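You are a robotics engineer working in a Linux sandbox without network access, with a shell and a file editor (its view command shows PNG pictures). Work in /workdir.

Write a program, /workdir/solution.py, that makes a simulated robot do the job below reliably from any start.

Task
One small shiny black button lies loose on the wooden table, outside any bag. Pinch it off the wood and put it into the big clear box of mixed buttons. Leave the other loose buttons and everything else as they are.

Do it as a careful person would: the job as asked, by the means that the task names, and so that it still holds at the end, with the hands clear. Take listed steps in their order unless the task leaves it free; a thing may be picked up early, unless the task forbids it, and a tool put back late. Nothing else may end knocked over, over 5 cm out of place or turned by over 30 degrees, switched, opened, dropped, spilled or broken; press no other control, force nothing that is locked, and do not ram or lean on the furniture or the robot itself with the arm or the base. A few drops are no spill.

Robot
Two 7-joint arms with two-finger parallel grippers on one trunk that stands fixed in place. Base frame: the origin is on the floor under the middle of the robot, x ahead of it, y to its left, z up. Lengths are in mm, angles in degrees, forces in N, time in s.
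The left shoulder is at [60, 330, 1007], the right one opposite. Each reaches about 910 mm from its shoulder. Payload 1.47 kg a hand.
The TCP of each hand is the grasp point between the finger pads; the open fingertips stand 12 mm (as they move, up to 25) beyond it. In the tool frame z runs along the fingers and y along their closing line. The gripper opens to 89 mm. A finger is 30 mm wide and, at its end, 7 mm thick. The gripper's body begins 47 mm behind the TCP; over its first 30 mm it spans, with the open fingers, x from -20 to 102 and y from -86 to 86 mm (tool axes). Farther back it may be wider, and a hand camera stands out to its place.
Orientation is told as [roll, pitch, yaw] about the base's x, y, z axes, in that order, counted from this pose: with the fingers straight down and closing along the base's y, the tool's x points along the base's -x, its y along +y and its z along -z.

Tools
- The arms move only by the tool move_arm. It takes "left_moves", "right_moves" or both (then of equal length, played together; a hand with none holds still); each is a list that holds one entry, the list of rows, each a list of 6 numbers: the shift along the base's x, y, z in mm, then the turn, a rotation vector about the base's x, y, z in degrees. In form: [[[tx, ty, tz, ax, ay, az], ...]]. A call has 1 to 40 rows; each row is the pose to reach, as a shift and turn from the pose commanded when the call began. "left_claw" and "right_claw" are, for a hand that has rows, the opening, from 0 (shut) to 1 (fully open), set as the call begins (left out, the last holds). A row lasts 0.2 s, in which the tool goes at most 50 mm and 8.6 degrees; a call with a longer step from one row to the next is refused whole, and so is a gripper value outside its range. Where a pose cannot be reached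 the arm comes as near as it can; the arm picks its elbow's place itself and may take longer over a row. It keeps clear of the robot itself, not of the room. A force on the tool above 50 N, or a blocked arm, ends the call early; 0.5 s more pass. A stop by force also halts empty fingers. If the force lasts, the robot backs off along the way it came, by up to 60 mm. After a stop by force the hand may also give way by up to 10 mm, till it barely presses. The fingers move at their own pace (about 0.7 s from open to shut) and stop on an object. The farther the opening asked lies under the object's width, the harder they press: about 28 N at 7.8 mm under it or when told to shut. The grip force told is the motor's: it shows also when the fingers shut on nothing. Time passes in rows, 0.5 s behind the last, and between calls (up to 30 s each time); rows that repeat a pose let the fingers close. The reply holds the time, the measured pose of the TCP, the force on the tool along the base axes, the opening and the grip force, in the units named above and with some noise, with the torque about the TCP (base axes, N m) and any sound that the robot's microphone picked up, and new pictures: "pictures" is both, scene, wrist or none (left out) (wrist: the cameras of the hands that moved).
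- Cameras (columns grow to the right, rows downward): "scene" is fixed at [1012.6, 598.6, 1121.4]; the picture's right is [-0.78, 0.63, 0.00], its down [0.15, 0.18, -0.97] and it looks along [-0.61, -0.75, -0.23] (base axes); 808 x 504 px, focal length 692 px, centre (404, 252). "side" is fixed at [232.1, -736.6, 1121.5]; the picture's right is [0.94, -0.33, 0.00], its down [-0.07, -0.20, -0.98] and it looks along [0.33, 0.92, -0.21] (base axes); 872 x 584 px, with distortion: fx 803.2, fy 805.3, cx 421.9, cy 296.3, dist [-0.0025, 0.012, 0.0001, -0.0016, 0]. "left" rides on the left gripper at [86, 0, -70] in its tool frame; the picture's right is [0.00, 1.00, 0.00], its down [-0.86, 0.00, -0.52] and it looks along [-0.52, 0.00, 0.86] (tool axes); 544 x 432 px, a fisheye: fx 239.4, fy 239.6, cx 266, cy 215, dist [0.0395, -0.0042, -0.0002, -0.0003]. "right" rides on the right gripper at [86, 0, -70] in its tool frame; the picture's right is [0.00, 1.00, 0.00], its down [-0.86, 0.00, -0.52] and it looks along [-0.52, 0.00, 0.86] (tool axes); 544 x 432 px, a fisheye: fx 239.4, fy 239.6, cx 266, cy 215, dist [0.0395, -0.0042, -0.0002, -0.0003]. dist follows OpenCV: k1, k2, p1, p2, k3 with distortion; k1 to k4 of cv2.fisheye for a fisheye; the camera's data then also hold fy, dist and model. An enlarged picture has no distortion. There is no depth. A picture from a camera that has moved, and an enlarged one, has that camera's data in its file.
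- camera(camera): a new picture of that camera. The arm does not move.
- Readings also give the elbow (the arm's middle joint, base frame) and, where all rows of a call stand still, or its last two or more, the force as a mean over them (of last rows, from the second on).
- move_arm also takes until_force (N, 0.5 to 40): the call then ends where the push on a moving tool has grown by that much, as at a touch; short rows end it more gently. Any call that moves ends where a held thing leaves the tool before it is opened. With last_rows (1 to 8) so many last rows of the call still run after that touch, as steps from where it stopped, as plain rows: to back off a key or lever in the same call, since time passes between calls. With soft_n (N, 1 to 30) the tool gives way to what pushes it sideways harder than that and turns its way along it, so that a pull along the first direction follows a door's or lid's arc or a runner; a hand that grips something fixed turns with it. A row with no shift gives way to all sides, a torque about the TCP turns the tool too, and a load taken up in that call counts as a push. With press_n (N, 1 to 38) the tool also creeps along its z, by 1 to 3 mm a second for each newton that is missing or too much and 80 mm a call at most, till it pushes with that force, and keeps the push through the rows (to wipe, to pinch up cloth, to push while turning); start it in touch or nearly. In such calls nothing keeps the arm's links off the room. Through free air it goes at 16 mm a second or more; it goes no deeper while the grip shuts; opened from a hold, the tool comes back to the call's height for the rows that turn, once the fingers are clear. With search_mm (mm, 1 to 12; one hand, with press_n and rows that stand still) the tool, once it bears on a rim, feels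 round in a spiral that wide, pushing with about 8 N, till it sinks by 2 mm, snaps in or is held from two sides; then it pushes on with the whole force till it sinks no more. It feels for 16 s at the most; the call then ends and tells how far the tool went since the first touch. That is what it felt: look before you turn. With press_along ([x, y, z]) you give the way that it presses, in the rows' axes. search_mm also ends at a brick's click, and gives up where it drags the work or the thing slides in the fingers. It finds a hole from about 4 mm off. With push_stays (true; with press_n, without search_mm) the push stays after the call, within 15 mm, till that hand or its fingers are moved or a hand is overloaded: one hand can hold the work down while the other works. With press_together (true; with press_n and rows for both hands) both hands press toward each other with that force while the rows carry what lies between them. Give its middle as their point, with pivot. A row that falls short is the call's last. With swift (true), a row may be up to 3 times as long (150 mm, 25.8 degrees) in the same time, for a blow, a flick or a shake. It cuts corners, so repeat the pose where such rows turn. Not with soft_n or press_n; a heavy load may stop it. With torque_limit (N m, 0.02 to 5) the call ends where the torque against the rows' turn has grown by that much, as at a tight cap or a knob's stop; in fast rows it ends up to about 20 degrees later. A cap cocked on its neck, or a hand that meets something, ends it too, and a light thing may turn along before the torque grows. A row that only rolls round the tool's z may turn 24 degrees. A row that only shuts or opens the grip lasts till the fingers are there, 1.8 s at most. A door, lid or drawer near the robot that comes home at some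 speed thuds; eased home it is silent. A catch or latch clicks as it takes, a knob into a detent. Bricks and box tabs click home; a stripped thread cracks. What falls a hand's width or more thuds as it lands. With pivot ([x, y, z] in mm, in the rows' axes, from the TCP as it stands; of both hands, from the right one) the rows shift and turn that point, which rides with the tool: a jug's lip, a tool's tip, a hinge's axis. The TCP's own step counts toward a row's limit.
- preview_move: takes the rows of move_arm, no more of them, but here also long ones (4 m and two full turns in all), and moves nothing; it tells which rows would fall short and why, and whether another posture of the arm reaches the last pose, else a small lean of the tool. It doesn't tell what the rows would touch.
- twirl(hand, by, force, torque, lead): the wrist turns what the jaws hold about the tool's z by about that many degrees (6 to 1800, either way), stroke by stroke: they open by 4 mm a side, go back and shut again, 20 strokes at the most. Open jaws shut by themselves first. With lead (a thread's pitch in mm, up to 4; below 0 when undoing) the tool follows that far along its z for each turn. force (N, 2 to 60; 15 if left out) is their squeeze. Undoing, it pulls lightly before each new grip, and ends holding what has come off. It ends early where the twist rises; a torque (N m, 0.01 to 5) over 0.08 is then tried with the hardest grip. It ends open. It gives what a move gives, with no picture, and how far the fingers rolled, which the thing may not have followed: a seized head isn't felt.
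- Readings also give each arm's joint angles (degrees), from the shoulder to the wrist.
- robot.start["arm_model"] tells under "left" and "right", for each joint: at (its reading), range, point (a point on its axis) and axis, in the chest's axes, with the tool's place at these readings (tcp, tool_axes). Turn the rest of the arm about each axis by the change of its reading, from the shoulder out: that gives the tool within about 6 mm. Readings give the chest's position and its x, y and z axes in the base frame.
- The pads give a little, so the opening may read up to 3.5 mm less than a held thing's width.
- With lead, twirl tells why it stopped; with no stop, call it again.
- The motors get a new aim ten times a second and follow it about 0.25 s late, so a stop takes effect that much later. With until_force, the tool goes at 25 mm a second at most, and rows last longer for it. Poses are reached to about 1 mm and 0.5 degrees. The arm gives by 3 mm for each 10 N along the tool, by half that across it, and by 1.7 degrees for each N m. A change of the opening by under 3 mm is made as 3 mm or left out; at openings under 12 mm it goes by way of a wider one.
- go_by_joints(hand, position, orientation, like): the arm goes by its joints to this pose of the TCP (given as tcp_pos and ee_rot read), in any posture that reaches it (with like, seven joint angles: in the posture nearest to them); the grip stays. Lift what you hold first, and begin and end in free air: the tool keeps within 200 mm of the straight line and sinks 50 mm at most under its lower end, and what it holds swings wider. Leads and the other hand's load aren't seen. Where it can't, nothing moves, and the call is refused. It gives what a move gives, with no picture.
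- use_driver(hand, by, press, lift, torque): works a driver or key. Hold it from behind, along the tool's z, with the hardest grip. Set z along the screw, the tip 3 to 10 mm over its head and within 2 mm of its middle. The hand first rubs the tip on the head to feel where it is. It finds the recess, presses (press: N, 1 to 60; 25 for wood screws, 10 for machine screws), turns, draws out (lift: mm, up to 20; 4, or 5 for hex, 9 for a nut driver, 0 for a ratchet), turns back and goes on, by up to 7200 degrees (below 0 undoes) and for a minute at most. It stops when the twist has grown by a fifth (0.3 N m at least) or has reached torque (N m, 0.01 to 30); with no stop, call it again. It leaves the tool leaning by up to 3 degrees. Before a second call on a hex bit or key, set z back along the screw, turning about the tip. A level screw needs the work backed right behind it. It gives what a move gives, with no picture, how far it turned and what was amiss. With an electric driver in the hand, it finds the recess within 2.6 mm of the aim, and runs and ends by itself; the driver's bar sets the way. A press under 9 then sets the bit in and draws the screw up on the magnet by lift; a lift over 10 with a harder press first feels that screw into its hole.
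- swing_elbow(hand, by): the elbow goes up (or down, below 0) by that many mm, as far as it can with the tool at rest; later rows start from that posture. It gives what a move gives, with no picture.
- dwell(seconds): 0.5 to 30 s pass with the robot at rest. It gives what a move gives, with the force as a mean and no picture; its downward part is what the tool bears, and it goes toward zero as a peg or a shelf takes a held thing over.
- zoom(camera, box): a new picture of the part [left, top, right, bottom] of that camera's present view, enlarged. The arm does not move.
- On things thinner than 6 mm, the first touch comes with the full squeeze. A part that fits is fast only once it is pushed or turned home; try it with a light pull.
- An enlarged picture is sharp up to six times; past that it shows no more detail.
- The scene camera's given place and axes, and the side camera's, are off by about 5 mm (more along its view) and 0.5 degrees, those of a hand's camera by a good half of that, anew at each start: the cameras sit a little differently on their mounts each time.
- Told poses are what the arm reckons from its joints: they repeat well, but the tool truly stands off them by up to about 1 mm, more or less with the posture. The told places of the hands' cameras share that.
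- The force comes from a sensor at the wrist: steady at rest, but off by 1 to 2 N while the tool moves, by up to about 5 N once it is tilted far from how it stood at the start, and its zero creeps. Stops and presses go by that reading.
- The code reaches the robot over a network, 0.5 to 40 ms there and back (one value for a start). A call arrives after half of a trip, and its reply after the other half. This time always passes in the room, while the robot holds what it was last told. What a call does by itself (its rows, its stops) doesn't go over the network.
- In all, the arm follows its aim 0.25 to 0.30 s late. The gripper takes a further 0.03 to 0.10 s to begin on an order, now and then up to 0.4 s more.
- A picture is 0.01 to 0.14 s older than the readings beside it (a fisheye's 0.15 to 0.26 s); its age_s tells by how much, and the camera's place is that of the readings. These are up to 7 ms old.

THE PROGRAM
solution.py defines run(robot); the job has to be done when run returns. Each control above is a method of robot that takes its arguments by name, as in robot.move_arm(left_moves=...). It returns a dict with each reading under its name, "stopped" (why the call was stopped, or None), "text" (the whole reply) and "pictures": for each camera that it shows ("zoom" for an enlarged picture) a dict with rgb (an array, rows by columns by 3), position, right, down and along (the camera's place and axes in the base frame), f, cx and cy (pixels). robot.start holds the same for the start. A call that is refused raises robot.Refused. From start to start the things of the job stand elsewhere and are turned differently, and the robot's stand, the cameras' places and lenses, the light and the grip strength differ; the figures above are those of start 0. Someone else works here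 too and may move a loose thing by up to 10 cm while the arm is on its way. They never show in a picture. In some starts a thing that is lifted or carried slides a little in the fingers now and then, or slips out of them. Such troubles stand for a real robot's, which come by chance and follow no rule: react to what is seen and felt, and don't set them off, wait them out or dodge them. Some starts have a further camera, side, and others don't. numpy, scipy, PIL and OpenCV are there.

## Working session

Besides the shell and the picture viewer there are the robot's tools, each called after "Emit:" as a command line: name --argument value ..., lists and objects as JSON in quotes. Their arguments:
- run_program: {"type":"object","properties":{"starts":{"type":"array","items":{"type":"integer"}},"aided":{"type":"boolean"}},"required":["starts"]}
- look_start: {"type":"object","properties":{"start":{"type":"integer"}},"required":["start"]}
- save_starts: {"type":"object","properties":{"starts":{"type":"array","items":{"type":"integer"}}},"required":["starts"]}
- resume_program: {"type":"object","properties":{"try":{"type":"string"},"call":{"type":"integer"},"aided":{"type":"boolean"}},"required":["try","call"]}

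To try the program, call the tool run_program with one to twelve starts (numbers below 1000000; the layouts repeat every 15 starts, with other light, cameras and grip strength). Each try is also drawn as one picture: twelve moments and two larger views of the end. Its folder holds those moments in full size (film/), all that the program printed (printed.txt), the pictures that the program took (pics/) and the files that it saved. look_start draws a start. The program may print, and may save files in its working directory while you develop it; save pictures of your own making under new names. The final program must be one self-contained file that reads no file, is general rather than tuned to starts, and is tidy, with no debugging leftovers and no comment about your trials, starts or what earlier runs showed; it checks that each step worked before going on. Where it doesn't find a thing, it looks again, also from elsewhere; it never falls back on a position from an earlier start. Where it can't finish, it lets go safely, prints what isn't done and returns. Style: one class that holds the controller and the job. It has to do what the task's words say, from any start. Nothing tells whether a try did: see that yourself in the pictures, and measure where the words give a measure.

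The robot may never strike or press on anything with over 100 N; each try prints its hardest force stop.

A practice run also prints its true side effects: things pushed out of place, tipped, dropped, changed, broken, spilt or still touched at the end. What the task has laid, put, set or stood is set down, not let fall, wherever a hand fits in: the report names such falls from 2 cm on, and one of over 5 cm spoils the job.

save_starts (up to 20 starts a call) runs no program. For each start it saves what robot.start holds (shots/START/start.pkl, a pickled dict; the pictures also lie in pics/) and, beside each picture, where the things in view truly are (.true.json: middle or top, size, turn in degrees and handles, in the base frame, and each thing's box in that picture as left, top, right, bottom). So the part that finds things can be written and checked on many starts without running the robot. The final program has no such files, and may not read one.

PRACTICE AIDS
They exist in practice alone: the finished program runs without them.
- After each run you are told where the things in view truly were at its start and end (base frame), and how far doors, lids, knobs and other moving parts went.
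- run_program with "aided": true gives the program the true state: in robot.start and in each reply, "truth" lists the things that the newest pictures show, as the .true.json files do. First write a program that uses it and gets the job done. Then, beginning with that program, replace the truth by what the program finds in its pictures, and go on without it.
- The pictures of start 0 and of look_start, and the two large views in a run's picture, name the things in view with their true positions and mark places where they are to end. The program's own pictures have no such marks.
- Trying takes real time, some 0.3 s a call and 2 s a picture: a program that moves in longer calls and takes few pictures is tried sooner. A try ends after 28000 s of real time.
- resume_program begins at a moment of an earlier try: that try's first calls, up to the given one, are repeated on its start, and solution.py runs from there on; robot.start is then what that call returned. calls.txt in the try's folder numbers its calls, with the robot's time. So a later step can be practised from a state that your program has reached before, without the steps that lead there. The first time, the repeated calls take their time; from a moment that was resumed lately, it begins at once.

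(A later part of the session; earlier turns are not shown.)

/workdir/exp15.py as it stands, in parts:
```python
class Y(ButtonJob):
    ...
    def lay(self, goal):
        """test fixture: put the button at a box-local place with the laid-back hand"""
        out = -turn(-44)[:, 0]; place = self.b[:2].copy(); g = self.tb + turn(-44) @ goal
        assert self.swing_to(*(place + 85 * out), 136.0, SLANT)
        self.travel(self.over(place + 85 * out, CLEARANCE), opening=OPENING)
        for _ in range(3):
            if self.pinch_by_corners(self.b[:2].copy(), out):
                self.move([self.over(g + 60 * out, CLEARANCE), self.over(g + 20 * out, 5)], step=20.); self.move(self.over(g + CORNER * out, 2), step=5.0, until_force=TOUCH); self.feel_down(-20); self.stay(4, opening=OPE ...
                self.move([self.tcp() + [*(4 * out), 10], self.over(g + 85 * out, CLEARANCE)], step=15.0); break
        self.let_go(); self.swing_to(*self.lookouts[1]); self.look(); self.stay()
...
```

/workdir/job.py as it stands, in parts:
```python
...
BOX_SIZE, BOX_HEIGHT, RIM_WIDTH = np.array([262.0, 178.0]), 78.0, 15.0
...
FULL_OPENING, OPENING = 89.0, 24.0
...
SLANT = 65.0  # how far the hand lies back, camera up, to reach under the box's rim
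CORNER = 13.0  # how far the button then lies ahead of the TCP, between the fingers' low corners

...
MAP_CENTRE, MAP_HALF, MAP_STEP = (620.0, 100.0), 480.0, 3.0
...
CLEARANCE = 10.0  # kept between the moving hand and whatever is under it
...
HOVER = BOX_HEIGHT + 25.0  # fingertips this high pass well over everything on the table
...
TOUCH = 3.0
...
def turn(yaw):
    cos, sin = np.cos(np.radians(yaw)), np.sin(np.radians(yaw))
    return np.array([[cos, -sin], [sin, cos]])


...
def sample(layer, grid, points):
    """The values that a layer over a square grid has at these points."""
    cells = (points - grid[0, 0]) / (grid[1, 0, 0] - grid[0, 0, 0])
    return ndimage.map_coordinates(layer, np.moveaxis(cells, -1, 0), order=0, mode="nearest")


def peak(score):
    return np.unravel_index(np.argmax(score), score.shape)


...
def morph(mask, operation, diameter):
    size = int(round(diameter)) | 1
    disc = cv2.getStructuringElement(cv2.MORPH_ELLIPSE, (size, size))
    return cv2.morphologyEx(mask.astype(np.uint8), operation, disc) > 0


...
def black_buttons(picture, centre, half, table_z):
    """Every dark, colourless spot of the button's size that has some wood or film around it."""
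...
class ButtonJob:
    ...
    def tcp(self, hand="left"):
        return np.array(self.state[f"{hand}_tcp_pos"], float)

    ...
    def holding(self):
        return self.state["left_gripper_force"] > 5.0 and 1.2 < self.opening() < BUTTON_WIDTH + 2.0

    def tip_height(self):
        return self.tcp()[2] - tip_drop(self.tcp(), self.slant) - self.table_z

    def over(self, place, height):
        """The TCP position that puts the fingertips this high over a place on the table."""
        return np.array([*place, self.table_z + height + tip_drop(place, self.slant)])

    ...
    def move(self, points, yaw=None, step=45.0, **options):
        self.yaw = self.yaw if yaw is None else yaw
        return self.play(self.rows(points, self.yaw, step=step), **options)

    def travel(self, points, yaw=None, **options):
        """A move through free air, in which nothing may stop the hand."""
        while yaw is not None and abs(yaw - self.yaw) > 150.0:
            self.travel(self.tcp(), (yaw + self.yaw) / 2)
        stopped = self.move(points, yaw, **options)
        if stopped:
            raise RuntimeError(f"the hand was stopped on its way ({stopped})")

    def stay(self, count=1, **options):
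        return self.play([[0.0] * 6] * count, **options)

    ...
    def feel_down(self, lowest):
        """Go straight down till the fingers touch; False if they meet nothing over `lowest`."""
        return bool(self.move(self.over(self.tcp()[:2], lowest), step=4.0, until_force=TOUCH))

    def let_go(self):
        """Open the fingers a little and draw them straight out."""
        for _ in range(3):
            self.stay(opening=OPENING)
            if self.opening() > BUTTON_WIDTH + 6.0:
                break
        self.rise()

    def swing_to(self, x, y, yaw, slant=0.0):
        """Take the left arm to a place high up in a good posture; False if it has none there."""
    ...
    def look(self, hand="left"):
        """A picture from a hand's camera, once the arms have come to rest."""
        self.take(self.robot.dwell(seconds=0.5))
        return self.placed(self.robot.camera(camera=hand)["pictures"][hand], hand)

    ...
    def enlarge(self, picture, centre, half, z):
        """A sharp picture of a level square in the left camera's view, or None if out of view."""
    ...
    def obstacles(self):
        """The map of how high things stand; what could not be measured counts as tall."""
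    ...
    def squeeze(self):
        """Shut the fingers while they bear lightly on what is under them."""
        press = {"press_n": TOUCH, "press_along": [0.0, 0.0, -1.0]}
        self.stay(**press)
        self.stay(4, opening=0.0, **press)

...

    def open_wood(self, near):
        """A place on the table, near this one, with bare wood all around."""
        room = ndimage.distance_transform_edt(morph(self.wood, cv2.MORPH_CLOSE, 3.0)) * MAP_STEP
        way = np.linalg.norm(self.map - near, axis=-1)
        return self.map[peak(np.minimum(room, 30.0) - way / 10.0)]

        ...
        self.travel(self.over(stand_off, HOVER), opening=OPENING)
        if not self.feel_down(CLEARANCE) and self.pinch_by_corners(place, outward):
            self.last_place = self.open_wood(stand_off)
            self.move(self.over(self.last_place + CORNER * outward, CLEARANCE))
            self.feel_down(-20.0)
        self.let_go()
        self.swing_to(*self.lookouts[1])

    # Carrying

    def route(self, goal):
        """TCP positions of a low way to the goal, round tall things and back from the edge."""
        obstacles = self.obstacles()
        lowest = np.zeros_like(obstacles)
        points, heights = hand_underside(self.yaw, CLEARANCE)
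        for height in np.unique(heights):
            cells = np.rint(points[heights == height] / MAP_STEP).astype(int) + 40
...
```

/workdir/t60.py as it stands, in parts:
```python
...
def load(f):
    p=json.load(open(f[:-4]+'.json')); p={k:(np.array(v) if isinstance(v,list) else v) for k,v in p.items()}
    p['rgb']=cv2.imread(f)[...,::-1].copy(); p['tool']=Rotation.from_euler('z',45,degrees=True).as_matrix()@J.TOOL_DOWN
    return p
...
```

```bash
cd /workdir && ls runs/057_start162 runs/057_start162/film; cat mont.py; python3 -c "
import json
for t in json.load(open('shots/0/000_scene.true.json')) if False else []: pass
"; ls shots | head -30; ls shots/0
```

```text
runs/057_start162:
calls.txt
film
film.png
log.txt
pics
printed.txt
solution.py

runs/057_start162/film:
00_0s.png
01_14s.png
02_20s.png
03_32s.png
04_44s.png
05_55s.png
06_61s.png
07_73s.png
08_87s.png
09_98s.png
10_104s.png
11_113s.png
import sys,cv2,numpy as np,os
def mont(fs,out,cols=4,W=480):
    ims=[]
    for f in fs:
        im=cv2.imread(f) if isinstance(f,str) else f
        s=W/max(im.shape[:2]); im=cv2.resize(im,None,fx=s,fy=s,interpolation=cv2.INTER_AREA)
        c=np.zeros((W,W,3),np.uint8); c[:im.shape[0],:im.shape[1]]=im[:W,:W]
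        if isinstance(f,str): cv2.putText(c,os.path.basename(f)[:-4],(5,18),0,.6,(0,255,255),2)
        ims.append(c)
    while len(ims)%cols: ims.append(ims[0]*0)
    cv2.imwrite(out,np.vstack([np.hstack(ims[i:i+cols]) for i in range(0,len(ims),cols)]))
if __name__=='__main__': mont(sys.argv[4:],sys.argv[1],int(sys.argv[2]),int(sys.argv[3]))
0
1
10
11
12
13
14
2
3
4
5
6
7
8
9
pics
start.pkl
```

```bash
cd /workdir && rm -f v/m.png; python3 mont.py v/m.png 2 800 runs/057_start162/film/06_61s.png runs/057_start162/film/09_98s.png runs/057_start162/film/10_104s.png runs/057_start162/film/08_87s.png; cat shots/0/pics/*scene.true.json | head -c 3000
```

```text
{"time_s": 0.0, "things": [{"name": "small button", "centre": [443.0, 164.0, 741.0], "size": [12.0, 12.0, 3.0], "yaw": 13.0, "tilt": 0, "foot_top_z": [740.0, 743.0]}, {"name": "button box", "centre": [652.0, -70.0, 779.0], "size": [262.0, 178.0, 78.0], "yaw": -44.0, "tilt": 0, "foot_top_z": [740.0, 818.0], "box": [150, 332, 397, 454]}, {"name": "baseball cap", "centre": [507.0, 317.0, 768.0], "corners": [[623.0, 376.0, 750.0], [550.0, 464.0, 745.0], [358.0, 288.0, 740.0], [450.0, 191.0, 748.0]], "top_z": 812.0, "box": [538, 422, 736, 504]}, {"name": "zip bag", "centre": [511.0, 124.0, 740.0], "corners": [[505.0, 173.0, 741.0], [463.0, 138.0, 741.0], [518.0, 73.0, 740.0], [560.0, 109.0, 740.0]], "top_z": 741.0, "box": [445, 431, 525, 461]}, {"name": "large button", "centre": [554.0, 71.0, 742.0], "size": [21.0, 20.0, 4.0], "yaw": 12.0, "tilt": 0, "foot_top_z": [740.0, 744.0], "box": [415, 433, 434, 445]}, {"name": "large button", "centre": [581.0, 87.0, 742.0], "size": [21.0, 20.0, 4.0], "yaw": -28.0, "tilt": 0, "foot_top_z": [740.0, 744.0], "box": [406, 446, 425, 458]}, {"name": "large button", "centre": [538.0, 44.0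, 742.0], "size": [21.0, 20.0, 4.0], "yaw": 52.0, "tilt": 0, "foot_top_z": [740.0, 744.0], "box": [411, 420, 429, 431]}, {"name": "small button", "centre": [621.0, 109.0, 741.0], "size": [12.0, 12.0, 3.0], "yaw": 79.0, "tilt": 0, "foot_top_z": [740.0, 743.0], "box": [393, 470, 405, 479]}, {"name": "zip bag", "centre": [649.0, 133.0, 741.0], "corners": [[698.0, 124.0, 742.0], [638.0, 183.0, 741.0], [599.0, 145.0, 740.0], [659.0, 85.0, 742.0]], "top_z": 743.0, "box": [348, 477, 438, 504]}, {"name": "zip bag", "centre": [681.0, 209.0, 741.0], "corners": [[730.0, 203.0, 742.0], [665.0, 258.0, 740.0], [630.0, 217.0, 740.0], [694.0, 161.0, 742.0]], "top_z": 743.0}, {"name": "zip bag", "centre": [681.0, 191.0, 740.0], "corners": [[731.0, 204.0, 742.0], [692.0, 241.0, 741.0], [633.0, 181.0, 740.0], [672.0, 142.0, 740.0]], "top_z": 742.0}, {"name": "zip bag", "centre": [713.0, 235.0, 742.0], "corners": [[761.0, 233.0, 751.0], [693.0, 283.0, 741.0], [661.0, 238.0, 740.0], [731.0, 190.0, 741.0]], "top_z": 751.0}]}
```

View /workdir/v/m.png

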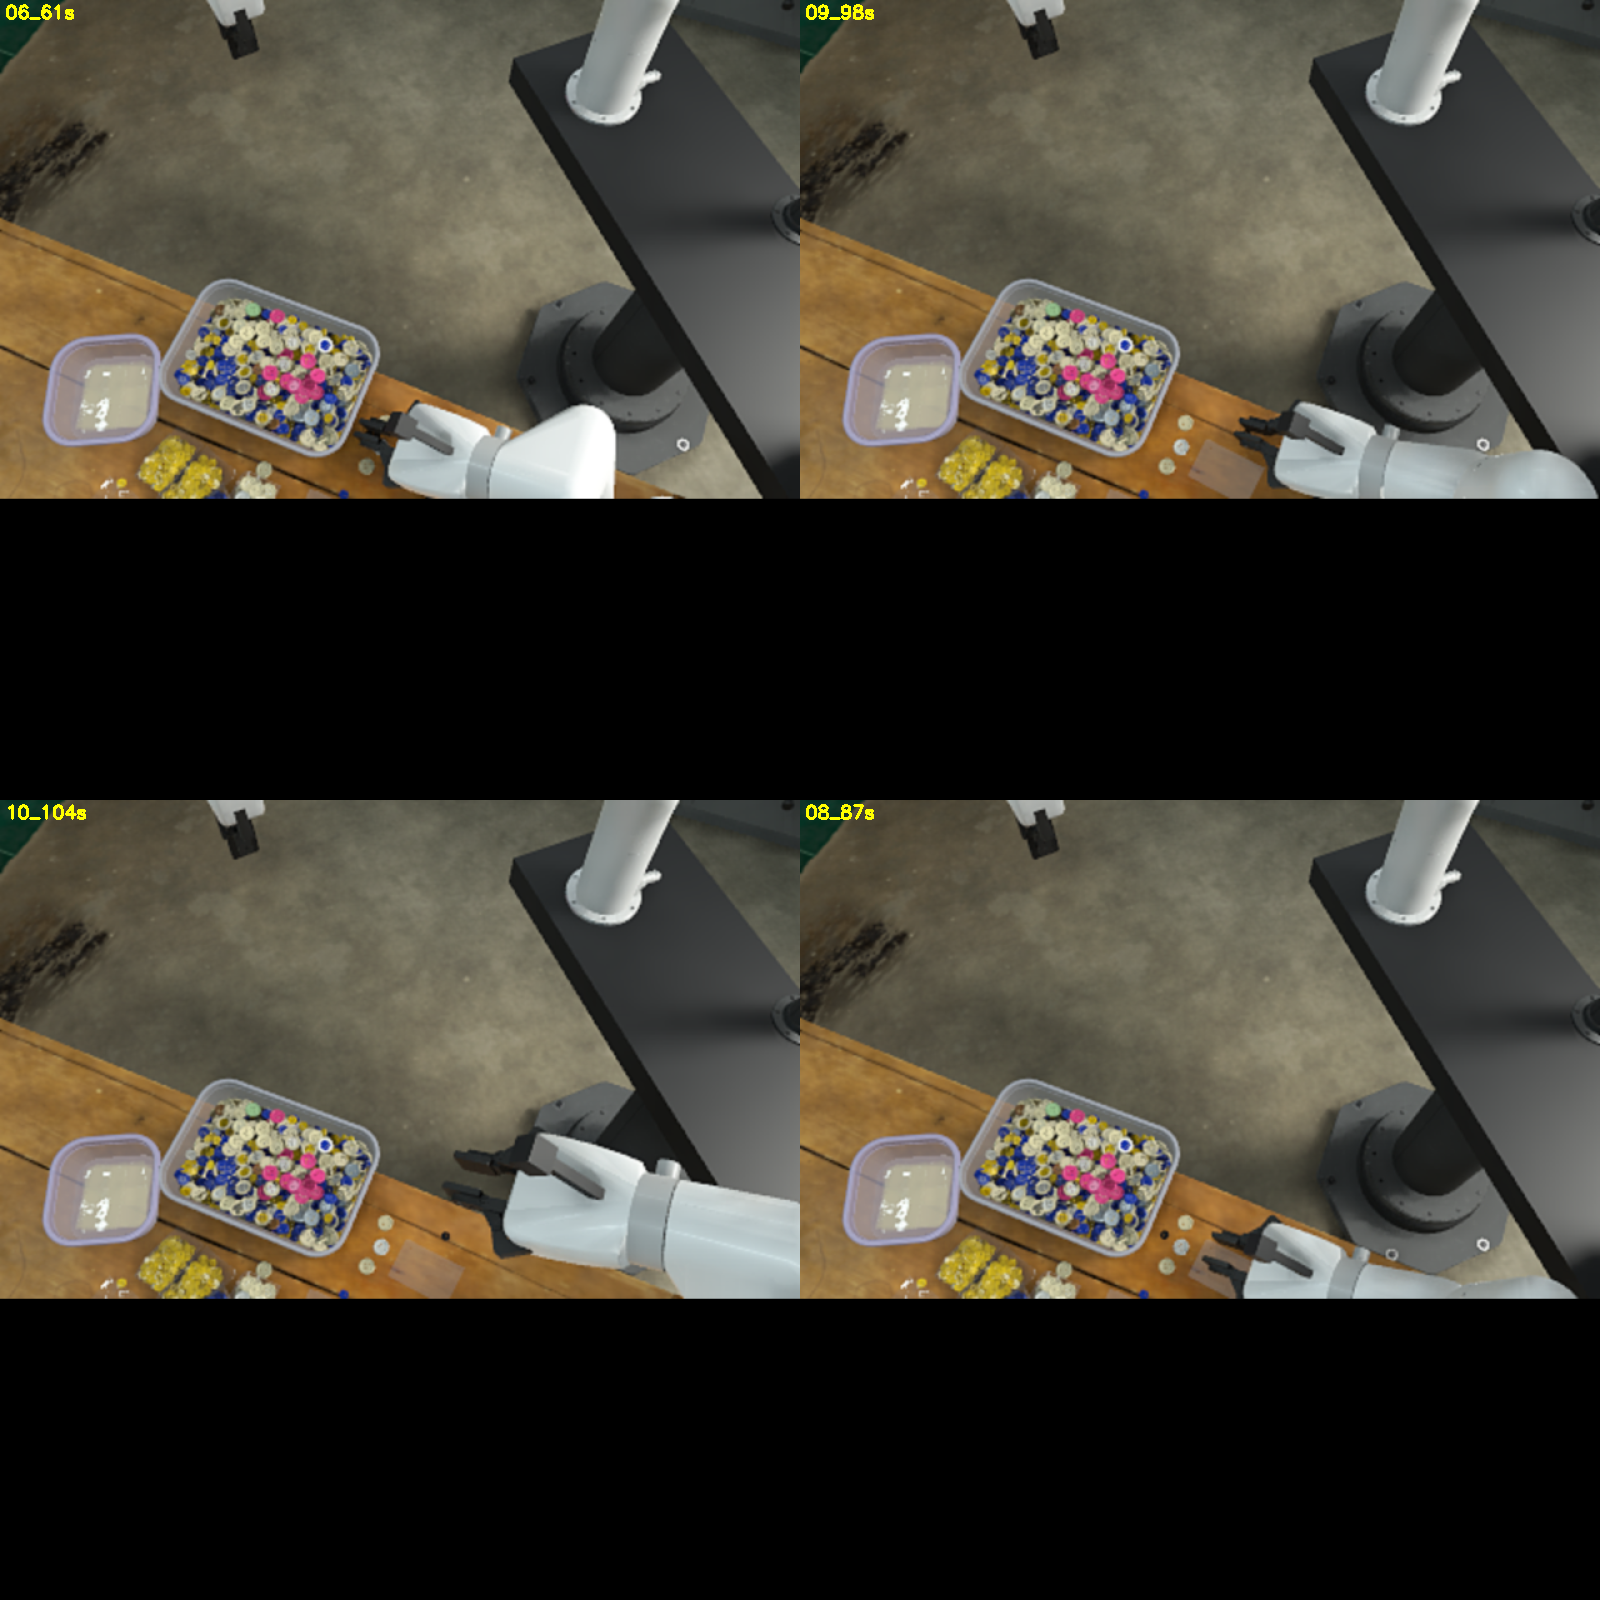

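```bash
cd /workdir && python3 - <<'EOF'
s = open('job.py').read()
a = s.index("    def open_wood(self, near):")
b = s.index("    # Carrying")
new = '''    def open_wood(self, near, outward):
        """A place near this one with bare wood all around and room for the laid-back hand."""
        bare = ndimage.distance_transform_edt(morph(self.wood, cv2.MORPH_CLOSE, 3.0)) * MAP_STEP
        room = ndimage.distance_transform_edt(self.obstacles() < 20.0) * MAP_STEP
        lane = np.min([sample(room, self.map, self.map + back * outward)
                       for back in range(40, 260, 20)], axis=0)
        way = np.linalg.norm(self.map - near, axis=-1)
        return self.map[peak(np.minimum(bare, 30.0) + np.minimum(lane, 80.0) / 2 - way / 10.0)]

    def pinch_by_corners(self, place, outward):
        """Take the button between the low corners of the laid-back fingers and back off."""
        picture = self.enlarge(self.look(), place, 35.0, self.table_z)
        if picture is None:
            return False
        picture["position"] = picture["position"] - picture["tool"] @ self.camera_error
        buttons = black_buttons(picture, place, 35.0, self.table_z)
        if not buttons:
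            return False
        behind = max(buttons, key=lambda seen: seen["free"])["place"] + CORNER * outward
        self.move(self.over(behind, 3.0), step=12.0, until_force=TOUCH)
        self.feel_down(-20.0)
        self.squeeze()
        if not self.holding():
            self.stay(4, opening=OPENING)
        self.move([self.tcp() + [*(back * outward), CLEARANCE] for back in (4.0, 35.0)], step=15.0)
        return self.holding()

    def draw_out(self, place):
        """Reach under the box's rim with the hand laid back and move the button to open wood."""
        middle, yaw = self.box
        spot = (place - middle) @ turn(yaw)
        side = np.argmax(np.abs(spot) - BOX_SIZE / 2)
        outward = np.sign(spot[side]) * turn(yaw)[:, side]
        stand_off = place + STAND_OFF * outward
        if not self.swing_to(*stand_off, np.degrees(np.arctan2(outward[1], outward[0])), SLANT):
            return
        self.travel(self.over(stand_off, HOVER), opening=OPENING)
        height = STAND_OFF / np.tan(np.radians(SLANT))  # from here it goes in along the fingers
        self.feel_down(height)
        if abs(self.tip_height() - height) < 5.0 and self.pinch_by_corners(place, outward):
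            self.last_place = self.open_wood(stand_off, outward)
            self.move(self.over(self.last_place + CORNER * outward, CLEARANCE))
            self.feel_down(-20.0)
        self.let_go()
        self.swing_to(*self.lookouts[1])

'''
s = s[:a] + new + s[b:]
s = s.replace('''CORNER = 13.0  #''', '''STAND_OFF = 85.0  # how far behind the button it halts to look
CORNER = 13.0  #''')
s = s.replace('''        return bool(self.move(self.over(self.tcp()[:2], lowest), step=4.0, until_force=TOUCH))''',
'''        step = max(4.0, (self.tip_height() - lowest) / 35.0)
        return bool(self.move(self.over(self.tcp()[:2], lowest), step=step, until_force=TOUCH))''')
open('job.py','w').write(s)

e = open('exp15.py').read()
e = e.replace("self.travel(self.over(place + 85 * out, CLEARANCE), opening=OPENING)\n        for _ in range(3):\n", "for _ in range(3):\n            place = self.b[:2].copy(); self.travel(self.over(place + 85 * out, HOVER), opening=OPENING); self.travel(self.over(place + 85 * out, 40))\n")
e = e.replace("self.move([self.over(g + 60 * out, CLEARANCE), self.over(g + 20 * out, 5)], step=20.)", "self.move([self.over(g + 40 * out, CLEARANCE), self.over(g + 20 * out, 5)], step=20.)")
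e = e.replace("self.over(g + 85 * out, CLEARANCE)], step=15.0); break", "self.over(g + 85 * out, 40)], step=15.0); break")
open('exp15.py','w').write(e)
EOF
cat job.py exp15.py > solution.py; echo 'def run(robot): Y(robot).go([(-140,27),(-138,52),(-137,-15)])' >> solution.py; python3 -c "import solution"; awk 'length>100' job.py
```

```text
(no output)
```

Emit:
run_program --starts '[162,170,165,163]' --aided true

```text
start 162: the program ran to its end; ended at 179 s after 154 calls; force stops 0; side effects: none; picture: runs/058_start162/film.png
truly, at the start (base frame, mm): small button middle [538.0, 53.0, 741.0], turned -79.0 degrees; button box middle [722.0, -70.0, 779.0], turned -44.0 degrees; zip bag middle [581.0, 124.0, 740.0]; baseball cap middle [577.0, 317.0, 768.0]
truly, at the end (base frame, mm): small button middle [418.0, 212.0, 741.0], turned -60.0 degrees; button box middle [722.0, -70.0, 779.0], turned -44.0 degrees
-140,29,1 d=4 > -415,-8,1 ; -415,-8,1 d=278 > -415,-8,1 ; -415,-8,1 d=278 > -415,-8,1 ; 
 [  -5. -116. -134.   99.  -66.  -70. -114.  880.] [ 154.   57.   13.  181.    0.   76.   40. 1301.] [0. 0.]

start 170: the program ran to its end; ended at 236 s after 181 calls; force stops 0; side effects: none; picture: runs/058_start170/film.png
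truly, at the start (base frame, mm): small button middle [415.0, 275.0, 741.0], turned 134.0 degrees; button box middle [722.0, 0.0, 779.0], turned -44.0 degrees; baseball cap middle [578.0, 387.0, 768.0]; large button middle [608.0, 114.0, 742.0], turned 52.0 degrees; zip bag middle [581.0, 195.0, 740.0]
truly, at the end (base frame, mm): small button middle [531.0, 144.0, 741.0], turned 135.0 degrees; button box middle [722.0, 0.0, 779.0], turned -44.0 degrees
-140,28,1 d=7 > -244,-27,1 ; -137,51,1 d=4 > -244,-27,1 ; -136,-15,1 d=4 > -237,-29,1 ; 
 [  21.  -87. -125.   99.  -17.  -45. -115. 1001.] [ 138.    5.    0.  169.   29.   76.  -45. 1295.] [0. 0.]

start 165: the program crashed; ended at 42 s after 31 calls; force stops 0; side effects: none; picture: runs/058_start165/film.png
truly, at the start (base frame, mm): small button middle [443.0, 164.0, 741.0], turned 13.0 degrees; button box middle [652.0, -70.0, 779.0], turned -44.0 degrees; baseball cap middle [507.0, 317.0, 768.0]; zip bag middle [511.0, 124.0, 740.0]; large button middle [554.0, 71.0, 742.0], turned 12.0 degrees; large button middle [581.0, 87.0, 742.0], turned -28.0 degrees; large button middle [538.0, 44.0, 742.0], turned 52.0 degrees; small button middle [621.0, 109.0, 741.0], turned 79.0 degrees; zip bag middle [649.0, 133.0, 741.0]; zip bag middle [681.0, 209.0, 741.0]; zip bag middle [681.0, 191.0, 740.0]; zip bag middle [713.0, 235.0, 742.0]; zip bag middle [705.0, 124.0, 743.0]; bag of a few white buttons middle [732.0, 285.0, 743.0], turned -45.0 degrees
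truly, at the end (base frame, mm): small button middle [494.0, 53.0, 741.0], turned 14.0 degrees; button box middle [652.0, -70.0, 779.0], turned -44.0 degrees; large button middle [538.0, 44.0, 742.0], turned 52.0 degrees; large button middle [554.0, 71.0, 742.0], turned 12.0 degrees; zip bag middle [511.0, 124.0, 740.0]; large button middle [581.0, 87.0, 742.0], turned -28.0 degrees; small button middle [621.0, 109.0, 741.0], turned 79.0 degrees; zip bag middle [649.0, 133.0, 741.0]; large button middle [708.0, 40.0, 742.0], turned 110.0 degrees; baseball cap middle [507.0, 317.0, 768.0]; zip bag middle [705.0, 124.0, 743.0]; zip bag middle [681.0, 191.0, 740.0]; bag of large cream buttons middle [751.0, 84.0, 753.0], turned -45.0 degrees; zip bag middle [681.0, 209.0, 741.0]; bag of blue buttons middle [769.0, 117.0, 746.0], turned -45.0 degrees; zip bag middle [713.0, 235.0, 742.0]
Traceback (most recent call last):
  File "solution.py", line 864, in run
    def run(robot): Y(robot).go([(-140,27),(-138,52),(-137,-15)])
                    ~~~~~~~~~~~^^^^^^^^^^^^^^^^^^^^^^^^^^^^^^^^^^
  File "solution.py", line 854, in go
    self.lay(goal); print(self.loc(), end=" ")
    ~~~~~~~~^^^^^^
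  File "solution.py", line 838, in lay
    assert self.swing_to(*(place + 85 * out), 136.0, SLANT)
           ~~~~~~~~~~~~~^^^^^^^^^^^^^^^^^^^^^^^^^^^^^^^^^^^
AssertionError

start 163: the program ran to its end; ended at 240 s after 175 calls; force stops 0; side effects: none; picture: runs/058_start163/film.png
truly, at the start (base frame, mm): small button middle [401.0, 169.0, 741.0], turned -130.0 degrees; button box middle [687.0, -106.0, 779.0], turned -44.0 degrees; baseball cap middle [542.0, 281.0, 768.0]; zip bag middle [546.0, 89.0, 740.0]; large button middle [573.0, 8.0, 742.0], turned 52.0 degrees; large button middle [590.0, 36.0, 742.0], turned 12.0 degrees; large button middle [616.0, 51.0, 742.0], turned -28.0 degrees; small button middle [656.0, 73.0, 741.0], turned 79.0 degrees; zip bag middle [685.0, 98.0, 741.0]; zip bag middle [717.0, 173.0, 741.0]; zip bag middle [716.0, 156.0, 740.0]; large button middle [743.0, 4.0, 742.0], turned 110.0 degrees
truly, at the end (base frame, mm): small button middle [509.0, 28.0, 741.0], turned -131.0 degrees; button box middle [687.0, -106.0, 779.0], turned -44.0 degrees
-140,25,1 d=7 > -226,-28,1 ; -138,51,1 d=6 > -225,-27,1 ; -138,-17,1 d=4 > -221,-27,1 ; 
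 [ -23.   -8.  -44.   99.  -68.  -88. -114. 1108.] [5.900e+01 6.100e+01 3.800e+01 1.600e+02 1.000e+00 7.600e+01 4.600e+01
 1.304e+03] [0. 0.]
```

```bash
cd /workdir && cut -c1-200 runs/058_start162/log.txt | grep -n "draw_out" | head -18; echo; cut -c1-200 runs/056_start162/log.txt | grep -n "draw_out" | head -48 | cut -c1-150
```

```text
46:draw_out/swing_to  [-230.   26.] 300 [ -0.  65. 136.] 24.4 -140,29,1 [ -8   6  10 130 -72 -39  46] [ 144  332 1293] [[577.0, 317.0]]
47:draw_out/travel  [-229.   27.] 131 [ -0.  65. 136.] 24.4 -140,29,1 [ -1  32   7 138 -41 -54   4] [ 259  326 1228] [[577.0, 317.0]]
48:draw_out/feel_down  [-230.   26.] 67 [  1.  65. 137.] 24.4 -140,29,1 [  1  44   7 134 -38 -60  -2] [ 302  321 1180] [[577.0, 317.0]]
49:draw_out/pinch_by_corners/look  [-230.   26.] 67 [  1.  65. 137.] 24.4 -140,29,1 [  1  44   7 134 -38 -60  -2] [ 302  321 1180] [[577.0, 317.0]]
50:draw_out/pinch_by_corners  [-154.   26.] 30 [ -0.  65. 136.] 24.4 -140,29,1 [  5  55  10 117 -32 -54  -3] [ 328  297 1131] []
51:draw_out/pinch_by_corners/feel_down the force on the tool changed  [-153.   27.] 24 [ -0.  65. 136.] 24.4 -140,29,1 [  5  56  10 116 -32 -54  -3] [ 331  296 1126] []
52:draw_out/pinch_by_corners/squeeze/stay  [-153.   27.] 24 [ -0.  65. 136.] 24.4 -140,29,1 [  5  56  10 116 -32 -54  -3] [ 331  296 1125] []
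53:draw_out/pinch_by_corners/squeeze/stay  [-153.   26.] 24 [ -0.  65. 136.] 12.0 -140,27,1 [  5  57  10 116 -32 -55  -3] [ 331  296 1125] []
54:draw_out/pinch_by_corners  [-189.   27.] 33 [  0.  65. 136.] 12.0 -176,27,10 [  3  53   8 124 -35 -58  -3] [ 324  309 1144] [[580.0, 316.0]]
55:draw_out the held thing left the tool;  [-242.  -31.] 38 [ -0.  65. 136.] 0.0 -415,-8,2 [  7  49   9 139 -26 -69 -10] [ 312  290 1161] [[580.0, 316.0]]
56:draw_out/feel_down the force on the tool changed  [-242.  -31.] 24 [ -0.  65. 136.] 0.0 -415,-8,1 [  7  52   9 138 -26 -70 -11] [ 319  288 1148] [[580.0, 316.0]]
57:draw_out/let_go/stay  [-242.  -31.] 24 [ -0.  65. 136.] 24.0 -415,-8,1 [  7  52   9 138 -26 -70 -11] [ 319  288 1148] [[580.0, 316.0]]
58:draw_out/let_go/rise  [-242.  -31.] 130 [  0.  65. 136.] 24.0 -415,-8,1 [  4  29  11 147 -29 -58  -3] [ 245  306 1239] [[580.0, 316.0]]
59:draw_out/swing_to/travel  [-243.  -30.] 300 [ -0.  65. 136.] 24.0 -415,-8,1 [ -5  -2  13 141 -62 -37  40] [ 103  322 1301] [[580.0, 316.0]]
60:draw_out/swing_to  [-290.   25.] 299 [-0.  0. 45.] 24.0 -415,-8,1 [  11    5   11  100   -1   76 -114] [ 132  306 1295] [[580.0, 316.0]]
79:draw_out/swing_to  [-504.  -12.] 300 [ -0.  65. 136.] 24.0 -415,-8,1 [  2 -79 -21 178  42  43 -77] [-217  359 1112] [[580.0, 316.0]]
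80:draw_out/travel  [-504.  -11.] 250 [  0.  65. 136.] 24.0 -415,-8,1 [  22 -116  -89  181  -66   54  -23] [-164  479  880] [[580.0, 316.0]]
81:draw_out/feel_down  [-504.  -11.] 250 [  0.  65. 136.] 24.0 -415,-8,1 [  23 -116  -89  181  -66   54  -23] [-164  480  881] [[580.0, 316.0]]
cut: runs/056_start162/log.txt: No such file or directory
```

```bash
cd /workdir && python3 - <<'EOF'
s = open('job.py').read()
s = s.replace("self.move(self.over(self.last_place + CORNER * outward, CLEARANCE))", "self.move(self.over(self.last_place + CORNER * outward, CLEARANCE), step=15.0)")
open('job.py','w').write(s)
EOF
cp job.py job_v11.py; cat job.py devwrap.py > solution.py; python3 -c "import solution"; awk 'length>100' job.py
```

```text
(no output)
```

Emit:
run_program --starts '[176,177,178,179,180,181,182,183,184,185,186,187]' --aided true

```text
start 176: the program ran to its end; ended at 98 s after 52 calls; force stops 0; side effects: none; picture: runs/059_start176/film.png
truly, at the start (base frame, mm): small button middle [455.0, 189.0, 741.0], turned 50.0 degrees; button box middle [722.0, -70.0, 779.0], turned -44.0 degrees; baseball cap middle [577.0, 317.0, 768.0]; zip bag middle [581.0, 124.0, 740.0]; large button middle [625.0, 71.0, 742.0], turned 12.0 degrees; large button middle [608.0, 44.0, 742.0], turned 52.0 degrees; large button middle [652.0, 87.0, 742.0], turned -28.0 degrees; small button middle [692.0, 109.0, 741.0], turned 79.0 degrees; zip bag middle [720.0, 133.0, 741.0]
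truly, at the end (base frame, mm): small button middle [688.0, -64.0, 793.0], turned 114.0 degrees; button box middle [722.0, -70.0, 779.0], turned -44.0 degrees
Done: the black button is in the box.
at -18,-19 z 70>53 d 17,1,1,0,0,1 t=37.8

start 177: the program ran to its end; ended at 96 s after 47 calls; force stops 0; side effects: none; picture: runs/059_start177/film.png
truly, at the start (base frame, mm): small button middle [538.0, 53.0, 741.0], turned -79.0 degrees; button box middle [722.0, -70.0, 779.0], turned -44.0 degrees; baseball cap middle [577.0, 317.0, 768.0]; zip bag middle [581.0, 124.0, 740.0]; large button middle [625.0, 71.0, 742.0], turned 12.0 degrees; large button middle [608.0, 44.0, 742.0], turned 52.0 degrees; large button middle [652.0, 87.0, 742.0], turned -28.0 degrees; small button middle [692.0, 109.0, 741.0], turned 79.0 degrees; zip bag middle [720.0, 133.0, 741.0]
truly, at the end (base frame, mm): small button middle [684.0, -63.0, 792.0], turned -86.0 degrees; button box middle [722.0, -70.0, 779.0], turned -44.0 degrees
Done: the black button is in the box.
at -17,-25 z 70>52 d 21,1,2,1,1,0 t=37.5

start 178: the program ran to its end; ended at 124 s after 78 calls; force stops 0; side effects: none; picture: runs/059_start178/film.png
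truly, at the start (base frame, mm): small button middle [401.0, 169.0, 741.0], turned -130.0 degrees; button box middle [687.0, -106.0, 779.0], turned -44.0 degrees; large button middle [573.0, 8.0, 742.0], turned 52.0 degrees; baseball cap middle [542.0, 281.0, 768.0]; large button middle [590.0, 36.0, 742.0], turned 12.0 degrees; large button middle [616.0, 52.0, 742.0], turned -28.0 degrees; zip bag middle [546.0, 89.0, 740.0]
truly, at the end (base frame, mm): small button middle [665.0, -106.0, 792.0], turned -121.0 degrees; button box middle [687.0, -106.0, 779.0], turned -44.0 degrees
Done: the black button is in the box.
carry:NO(h=85 w=0.0 out=25) at -17,-12 z 71>52 d 17,0,0,0,2,0 t=37.7

start 179: the program ran to its end; ended at 98 s after 52 calls; force stops 0; side effects: none; picture: runs/059_start179/film.png
truly, at the start (base frame, mm): small button middle [421.0, 186.0, 741.0], turned -65.0 degrees; button box middle [722.0, -70.0, 779.0], turned -44.0 degrees; baseball cap middle [577.0, 317.0, 768.0]
truly, at the end (base frame, mm): small button middle [695.0, -74.0, 792.0], turned -73.0 degrees; button box middle [722.0, -70.0, 779.0], turned -44.0 degrees
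Done: the black button is in the box.
at -17,-21 z 71>52 d 17,1,1,0,1,0 t=37.3

start 180: the program ran to its end; ended at 94 s after 47 calls; force stops 0; side effects: none; picture: runs/059_start180/film.png
truly, at the start (base frame, mm): small button middle [443.0, 164.0, 741.0], turned 13.0 degrees; button box middle [652.0, -70.0, 779.0], turned -44.0 degrees; baseball cap middle [507.0, 317.0, 768.0]; zip bag middle [511.0, 124.0, 740.0]; large button middle [554.0, 71.0, 742.0], turned 12.0 degrees; large button middle [581.0, 87.0, 742.0], turned -28.0 degrees; large button middle [538.0, 44.0, 742.0], turned 52.0 degrees; small button middle [621.0, 109.0, 741.0], turned 79.0 degrees; zip bag middle [649.0, 133.0, 741.0]; zip bag middle [681.0, 209.0, 741.0]; zip bag middle [681.0, 191.0, 740.0]; zip bag middle [713.0, 235.0, 742.0]; zip bag middle [705.0, 124.0, 743.0]; bag of a few white buttons middle [732.0, 285.0, 743.0], turned -45.0 degrees
truly, at the end (base frame, mm): small button middle [615.0, -62.0, 794.0], turned 13.0 degrees; button box middle [652.0, -70.0, 779.0], turned -44.0 degrees
Done: the black button is in the box.
at -24,-21 z 68>54 d 15,0,0,0,1,0 t=37.2

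start 181: the program ran to its end; ended at 98 s after 52 calls; force stops 0; side effects: none; picture: runs/059_start181/film.png
truly, at the start (base frame, mm): small button middle [395.0, 206.0, 741.0], turned 1.0 degrees; button box middle [652.0, -70.0, 779.0], turned -44.0 degrees; large button middle [538.0, 44.0, 742.0], turned 52.0 degrees; baseball cap middle [507.0, 317.0, 768.0]; large button middle [554.0, 71.0, 742.0], turned 12.0 degrees; large button middle [581.0, 87.0, 742.0], turned -28.0 degrees; zip bag middle [511.0, 124.0, 740.0]; small button middle [621.0, 109.0, 741.0], turned 79.0 degrees; large button middle [708.0, 40.0, 742.0], turned 110.0 degrees; zip bag middle [649.0, 133.0, 741.0]; bag of large cream buttons middle [751.0, 84.0, 753.0], turned -45.0 degrees
truly, at the end (base frame, mm): small button middle [611.0, -64.0, 792.0], turned -61.0 degrees; button box middle [652.0, -70.0, 779.0], turned -44.0 degrees
Done: the black button is in the box.
at -22,-22 z 67>52 d 16,0,1,1,1,0 t=37.1

start 182: the program ran to its end; ended at 96 s after 52 calls; force stops 0; side effects: none; picture: runs/059_start182/film.png
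truly, at the start (base frame, mm): small button middle [536.0, 95.0, 741.0], turned 137.0 degrees; button box middle [722.0, -70.0, 779.0], turned -44.0 degrees; baseball cap middle [577.0, 317.0, 768.0]; zip bag middle [581.0, 124.0, 740.0]; large button middle [625.0, 71.0, 742.0], turned 12.0 degrees; large button middle [608.0, 44.0, 742.0], turned 52.0 degrees; large button middle [652.0, 87.0, 742.0], turned -28.0 degrees
truly, at the end (base frame, mm): small button middle [696.0, -72.0, 795.0], turned 156.0 degrees; button box middle [722.0, -70.0, 779.0], turned -44.0 degrees
Done: the black button is in the box.
at -17,-20 z 67>55 d 9,0,0,1,3,0 t=38.0

start 183: the program ran to its end; ended at 96 s after 50 calls; force stops 0; side effects: none; picture: runs/059_start183/film.png
truly, at the start (base frame, mm): small button middle [439.0, 176.0, 741.0], turned 110.0 degrees; button box middle [687.0, -35.0, 779.0], turned -44.0 degrees; baseball cap middle [542.0, 352.0, 768.0]; zip bag middle [546.0, 160.0, 740.0]; large button middle [590.0, 107.0, 742.0], turned 12.0 degrees; large button middle [573.0, 79.0, 742.0], turned 52.0 degrees; large button middle [616.0, 122.0, 742.0], turned -28.0 degrees
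truly, at the end (base frame, mm): small button middle [656.0, -40.0, 795.0], turned 112.0 degrees; button box middle [687.0, -35.0, 779.0], turned -44.0 degrees
Done: the black button is in the box.
at -23,-22 z 70>55 d 14,0,1,0,0,0 t=37.1

start 184: the program ran to its end; ended at 93 s after 47 calls; force stops 0; side effects: none; picture: runs/059_start184/film.png
truly, at the start (base frame, mm): small button middle [474.0, 209.0, 741.0], turned -42.0 degrees; button box middle [722.0, -70.0, 779.0], turned -44.0 degrees; baseball cap middle [577.0, 317.0, 768.0]; zip bag middle [581.0, 124.0, 740.0]; large button middle [625.0, 71.0, 742.0], turned 12.0 degrees; large button middle [608.0, 44.0, 742.0], turned 52.0 degrees; large button middle [652.0, 87.0, 742.0], turned -28.0 degrees; zip bag middle [720.0, 133.0, 741.0]; zip bag middle [752.0, 209.0, 741.0]; zip bag middle [752.0, 191.0, 740.0]
truly, at the end (base frame, mm): small button middle [690.0, -66.0, 793.0], turned -15.0 degrees; button box middle [722.0, -70.0, 779.0], turned -44.0 degrees
Done: the black button is in the box.
at -17,-15 z 70>53 d 13,0,4,0,8,0 t=37.6

start 185: the program ran to its end; ended at 97 s after 50 calls; force stops 0; side effects: none; picture: runs/059_start185/film.png
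truly, at the start (base frame, mm): small button middle [415.0, 275.0, 741.0], turned 134.0 degrees; button box middle [722.0, 0.0, 779.0], turned -44.0 degrees; baseball cap middle [577.0, 387.0, 768.0]; zip bag middle [581.0, 195.0, 740.0]; large button middle [608.0, 114.0, 742.0], turned 52.0 degrees; large button middle [625.0, 142.0, 742.0], turned 12.0 degrees; large button middle [652.0, 158.0, 742.0], turned -28.0 degrees
truly, at the end (base frame, mm): small button middle [660.0, -28.0, 779.0], turned -156.0 degrees; button box middle [722.0, 0.0, 779.0], turned -44.0 degrees
Done: the black button is in the box.
at -21,-22 z 68>39 d 14,5,1,2,39,0 t=36.6

start 186: the program ran to its end; ended at 132 s after 93 calls; force stops 0; side effects: none; picture: runs/059_start186/film.png
truly, at the start (base frame, mm): small button middle [641.0, 251.0, 741.0], turned 159.0 degrees; button box middle [687.0, -35.0, 779.0], turned -44.0 degrees; baseball cap middle [542.0, 352.0, 768.0]; zip bag middle [546.0, 160.0, 740.0]; large button middle [590.0, 107.0, 742.0], turned 12.0 degrees; large button middle [573.0, 79.0, 742.0], turned 52.0 degrees; large button middle [616.0, 122.0, 742.0], turned -28.0 degrees; small button middle [656.0, 144.0, 741.0], turned 79.0 degrees; zip bag middle [685.0, 169.0, 741.0]
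truly, at the end (base frame, mm): small button middle [649.0, -27.0, 793.0], turned 58.0 degrees; button box middle [687.0, -35.0, 779.0], turned -44.0 degrees
Done: the black button is in the box.
carry:NO(h=18 w=0.0 out=94) at -21,-22 z 67>53 d 15,1,1,0,1,0 t=38.1

start 187: the program ran to its end; ended at 97 s after 52 calls; force stops 0; side effects: none; picture: runs/059_start187/film.png
truly, at the start (base frame, mm): small button middle [407.0, 207.0, 741.0], turned -171.0 degrees; button box middle [722.0, -70.0, 779.0], turned -44.0 degrees; baseball cap middle [577.0, 317.0, 768.0]; zip bag middle [581.0, 124.0, 740.0]; large button middle [608.0, 44.0, 742.0], turned 52.0 degrees
truly, at the end (base frame, mm): small button middle [690.0, -55.0, 786.0], turned -92.0 degrees; button box middle [722.0, -70.0, 779.0], turned -44.0 degrees
Done: the black button is in the box.
at -28,-17 z 46>46 d 0,0,0,0,0,0 t=37.3
```

```bash
cd /workdir && cp job.py solution.py && python3 -c "import solution"
```

```text
(no output)
```

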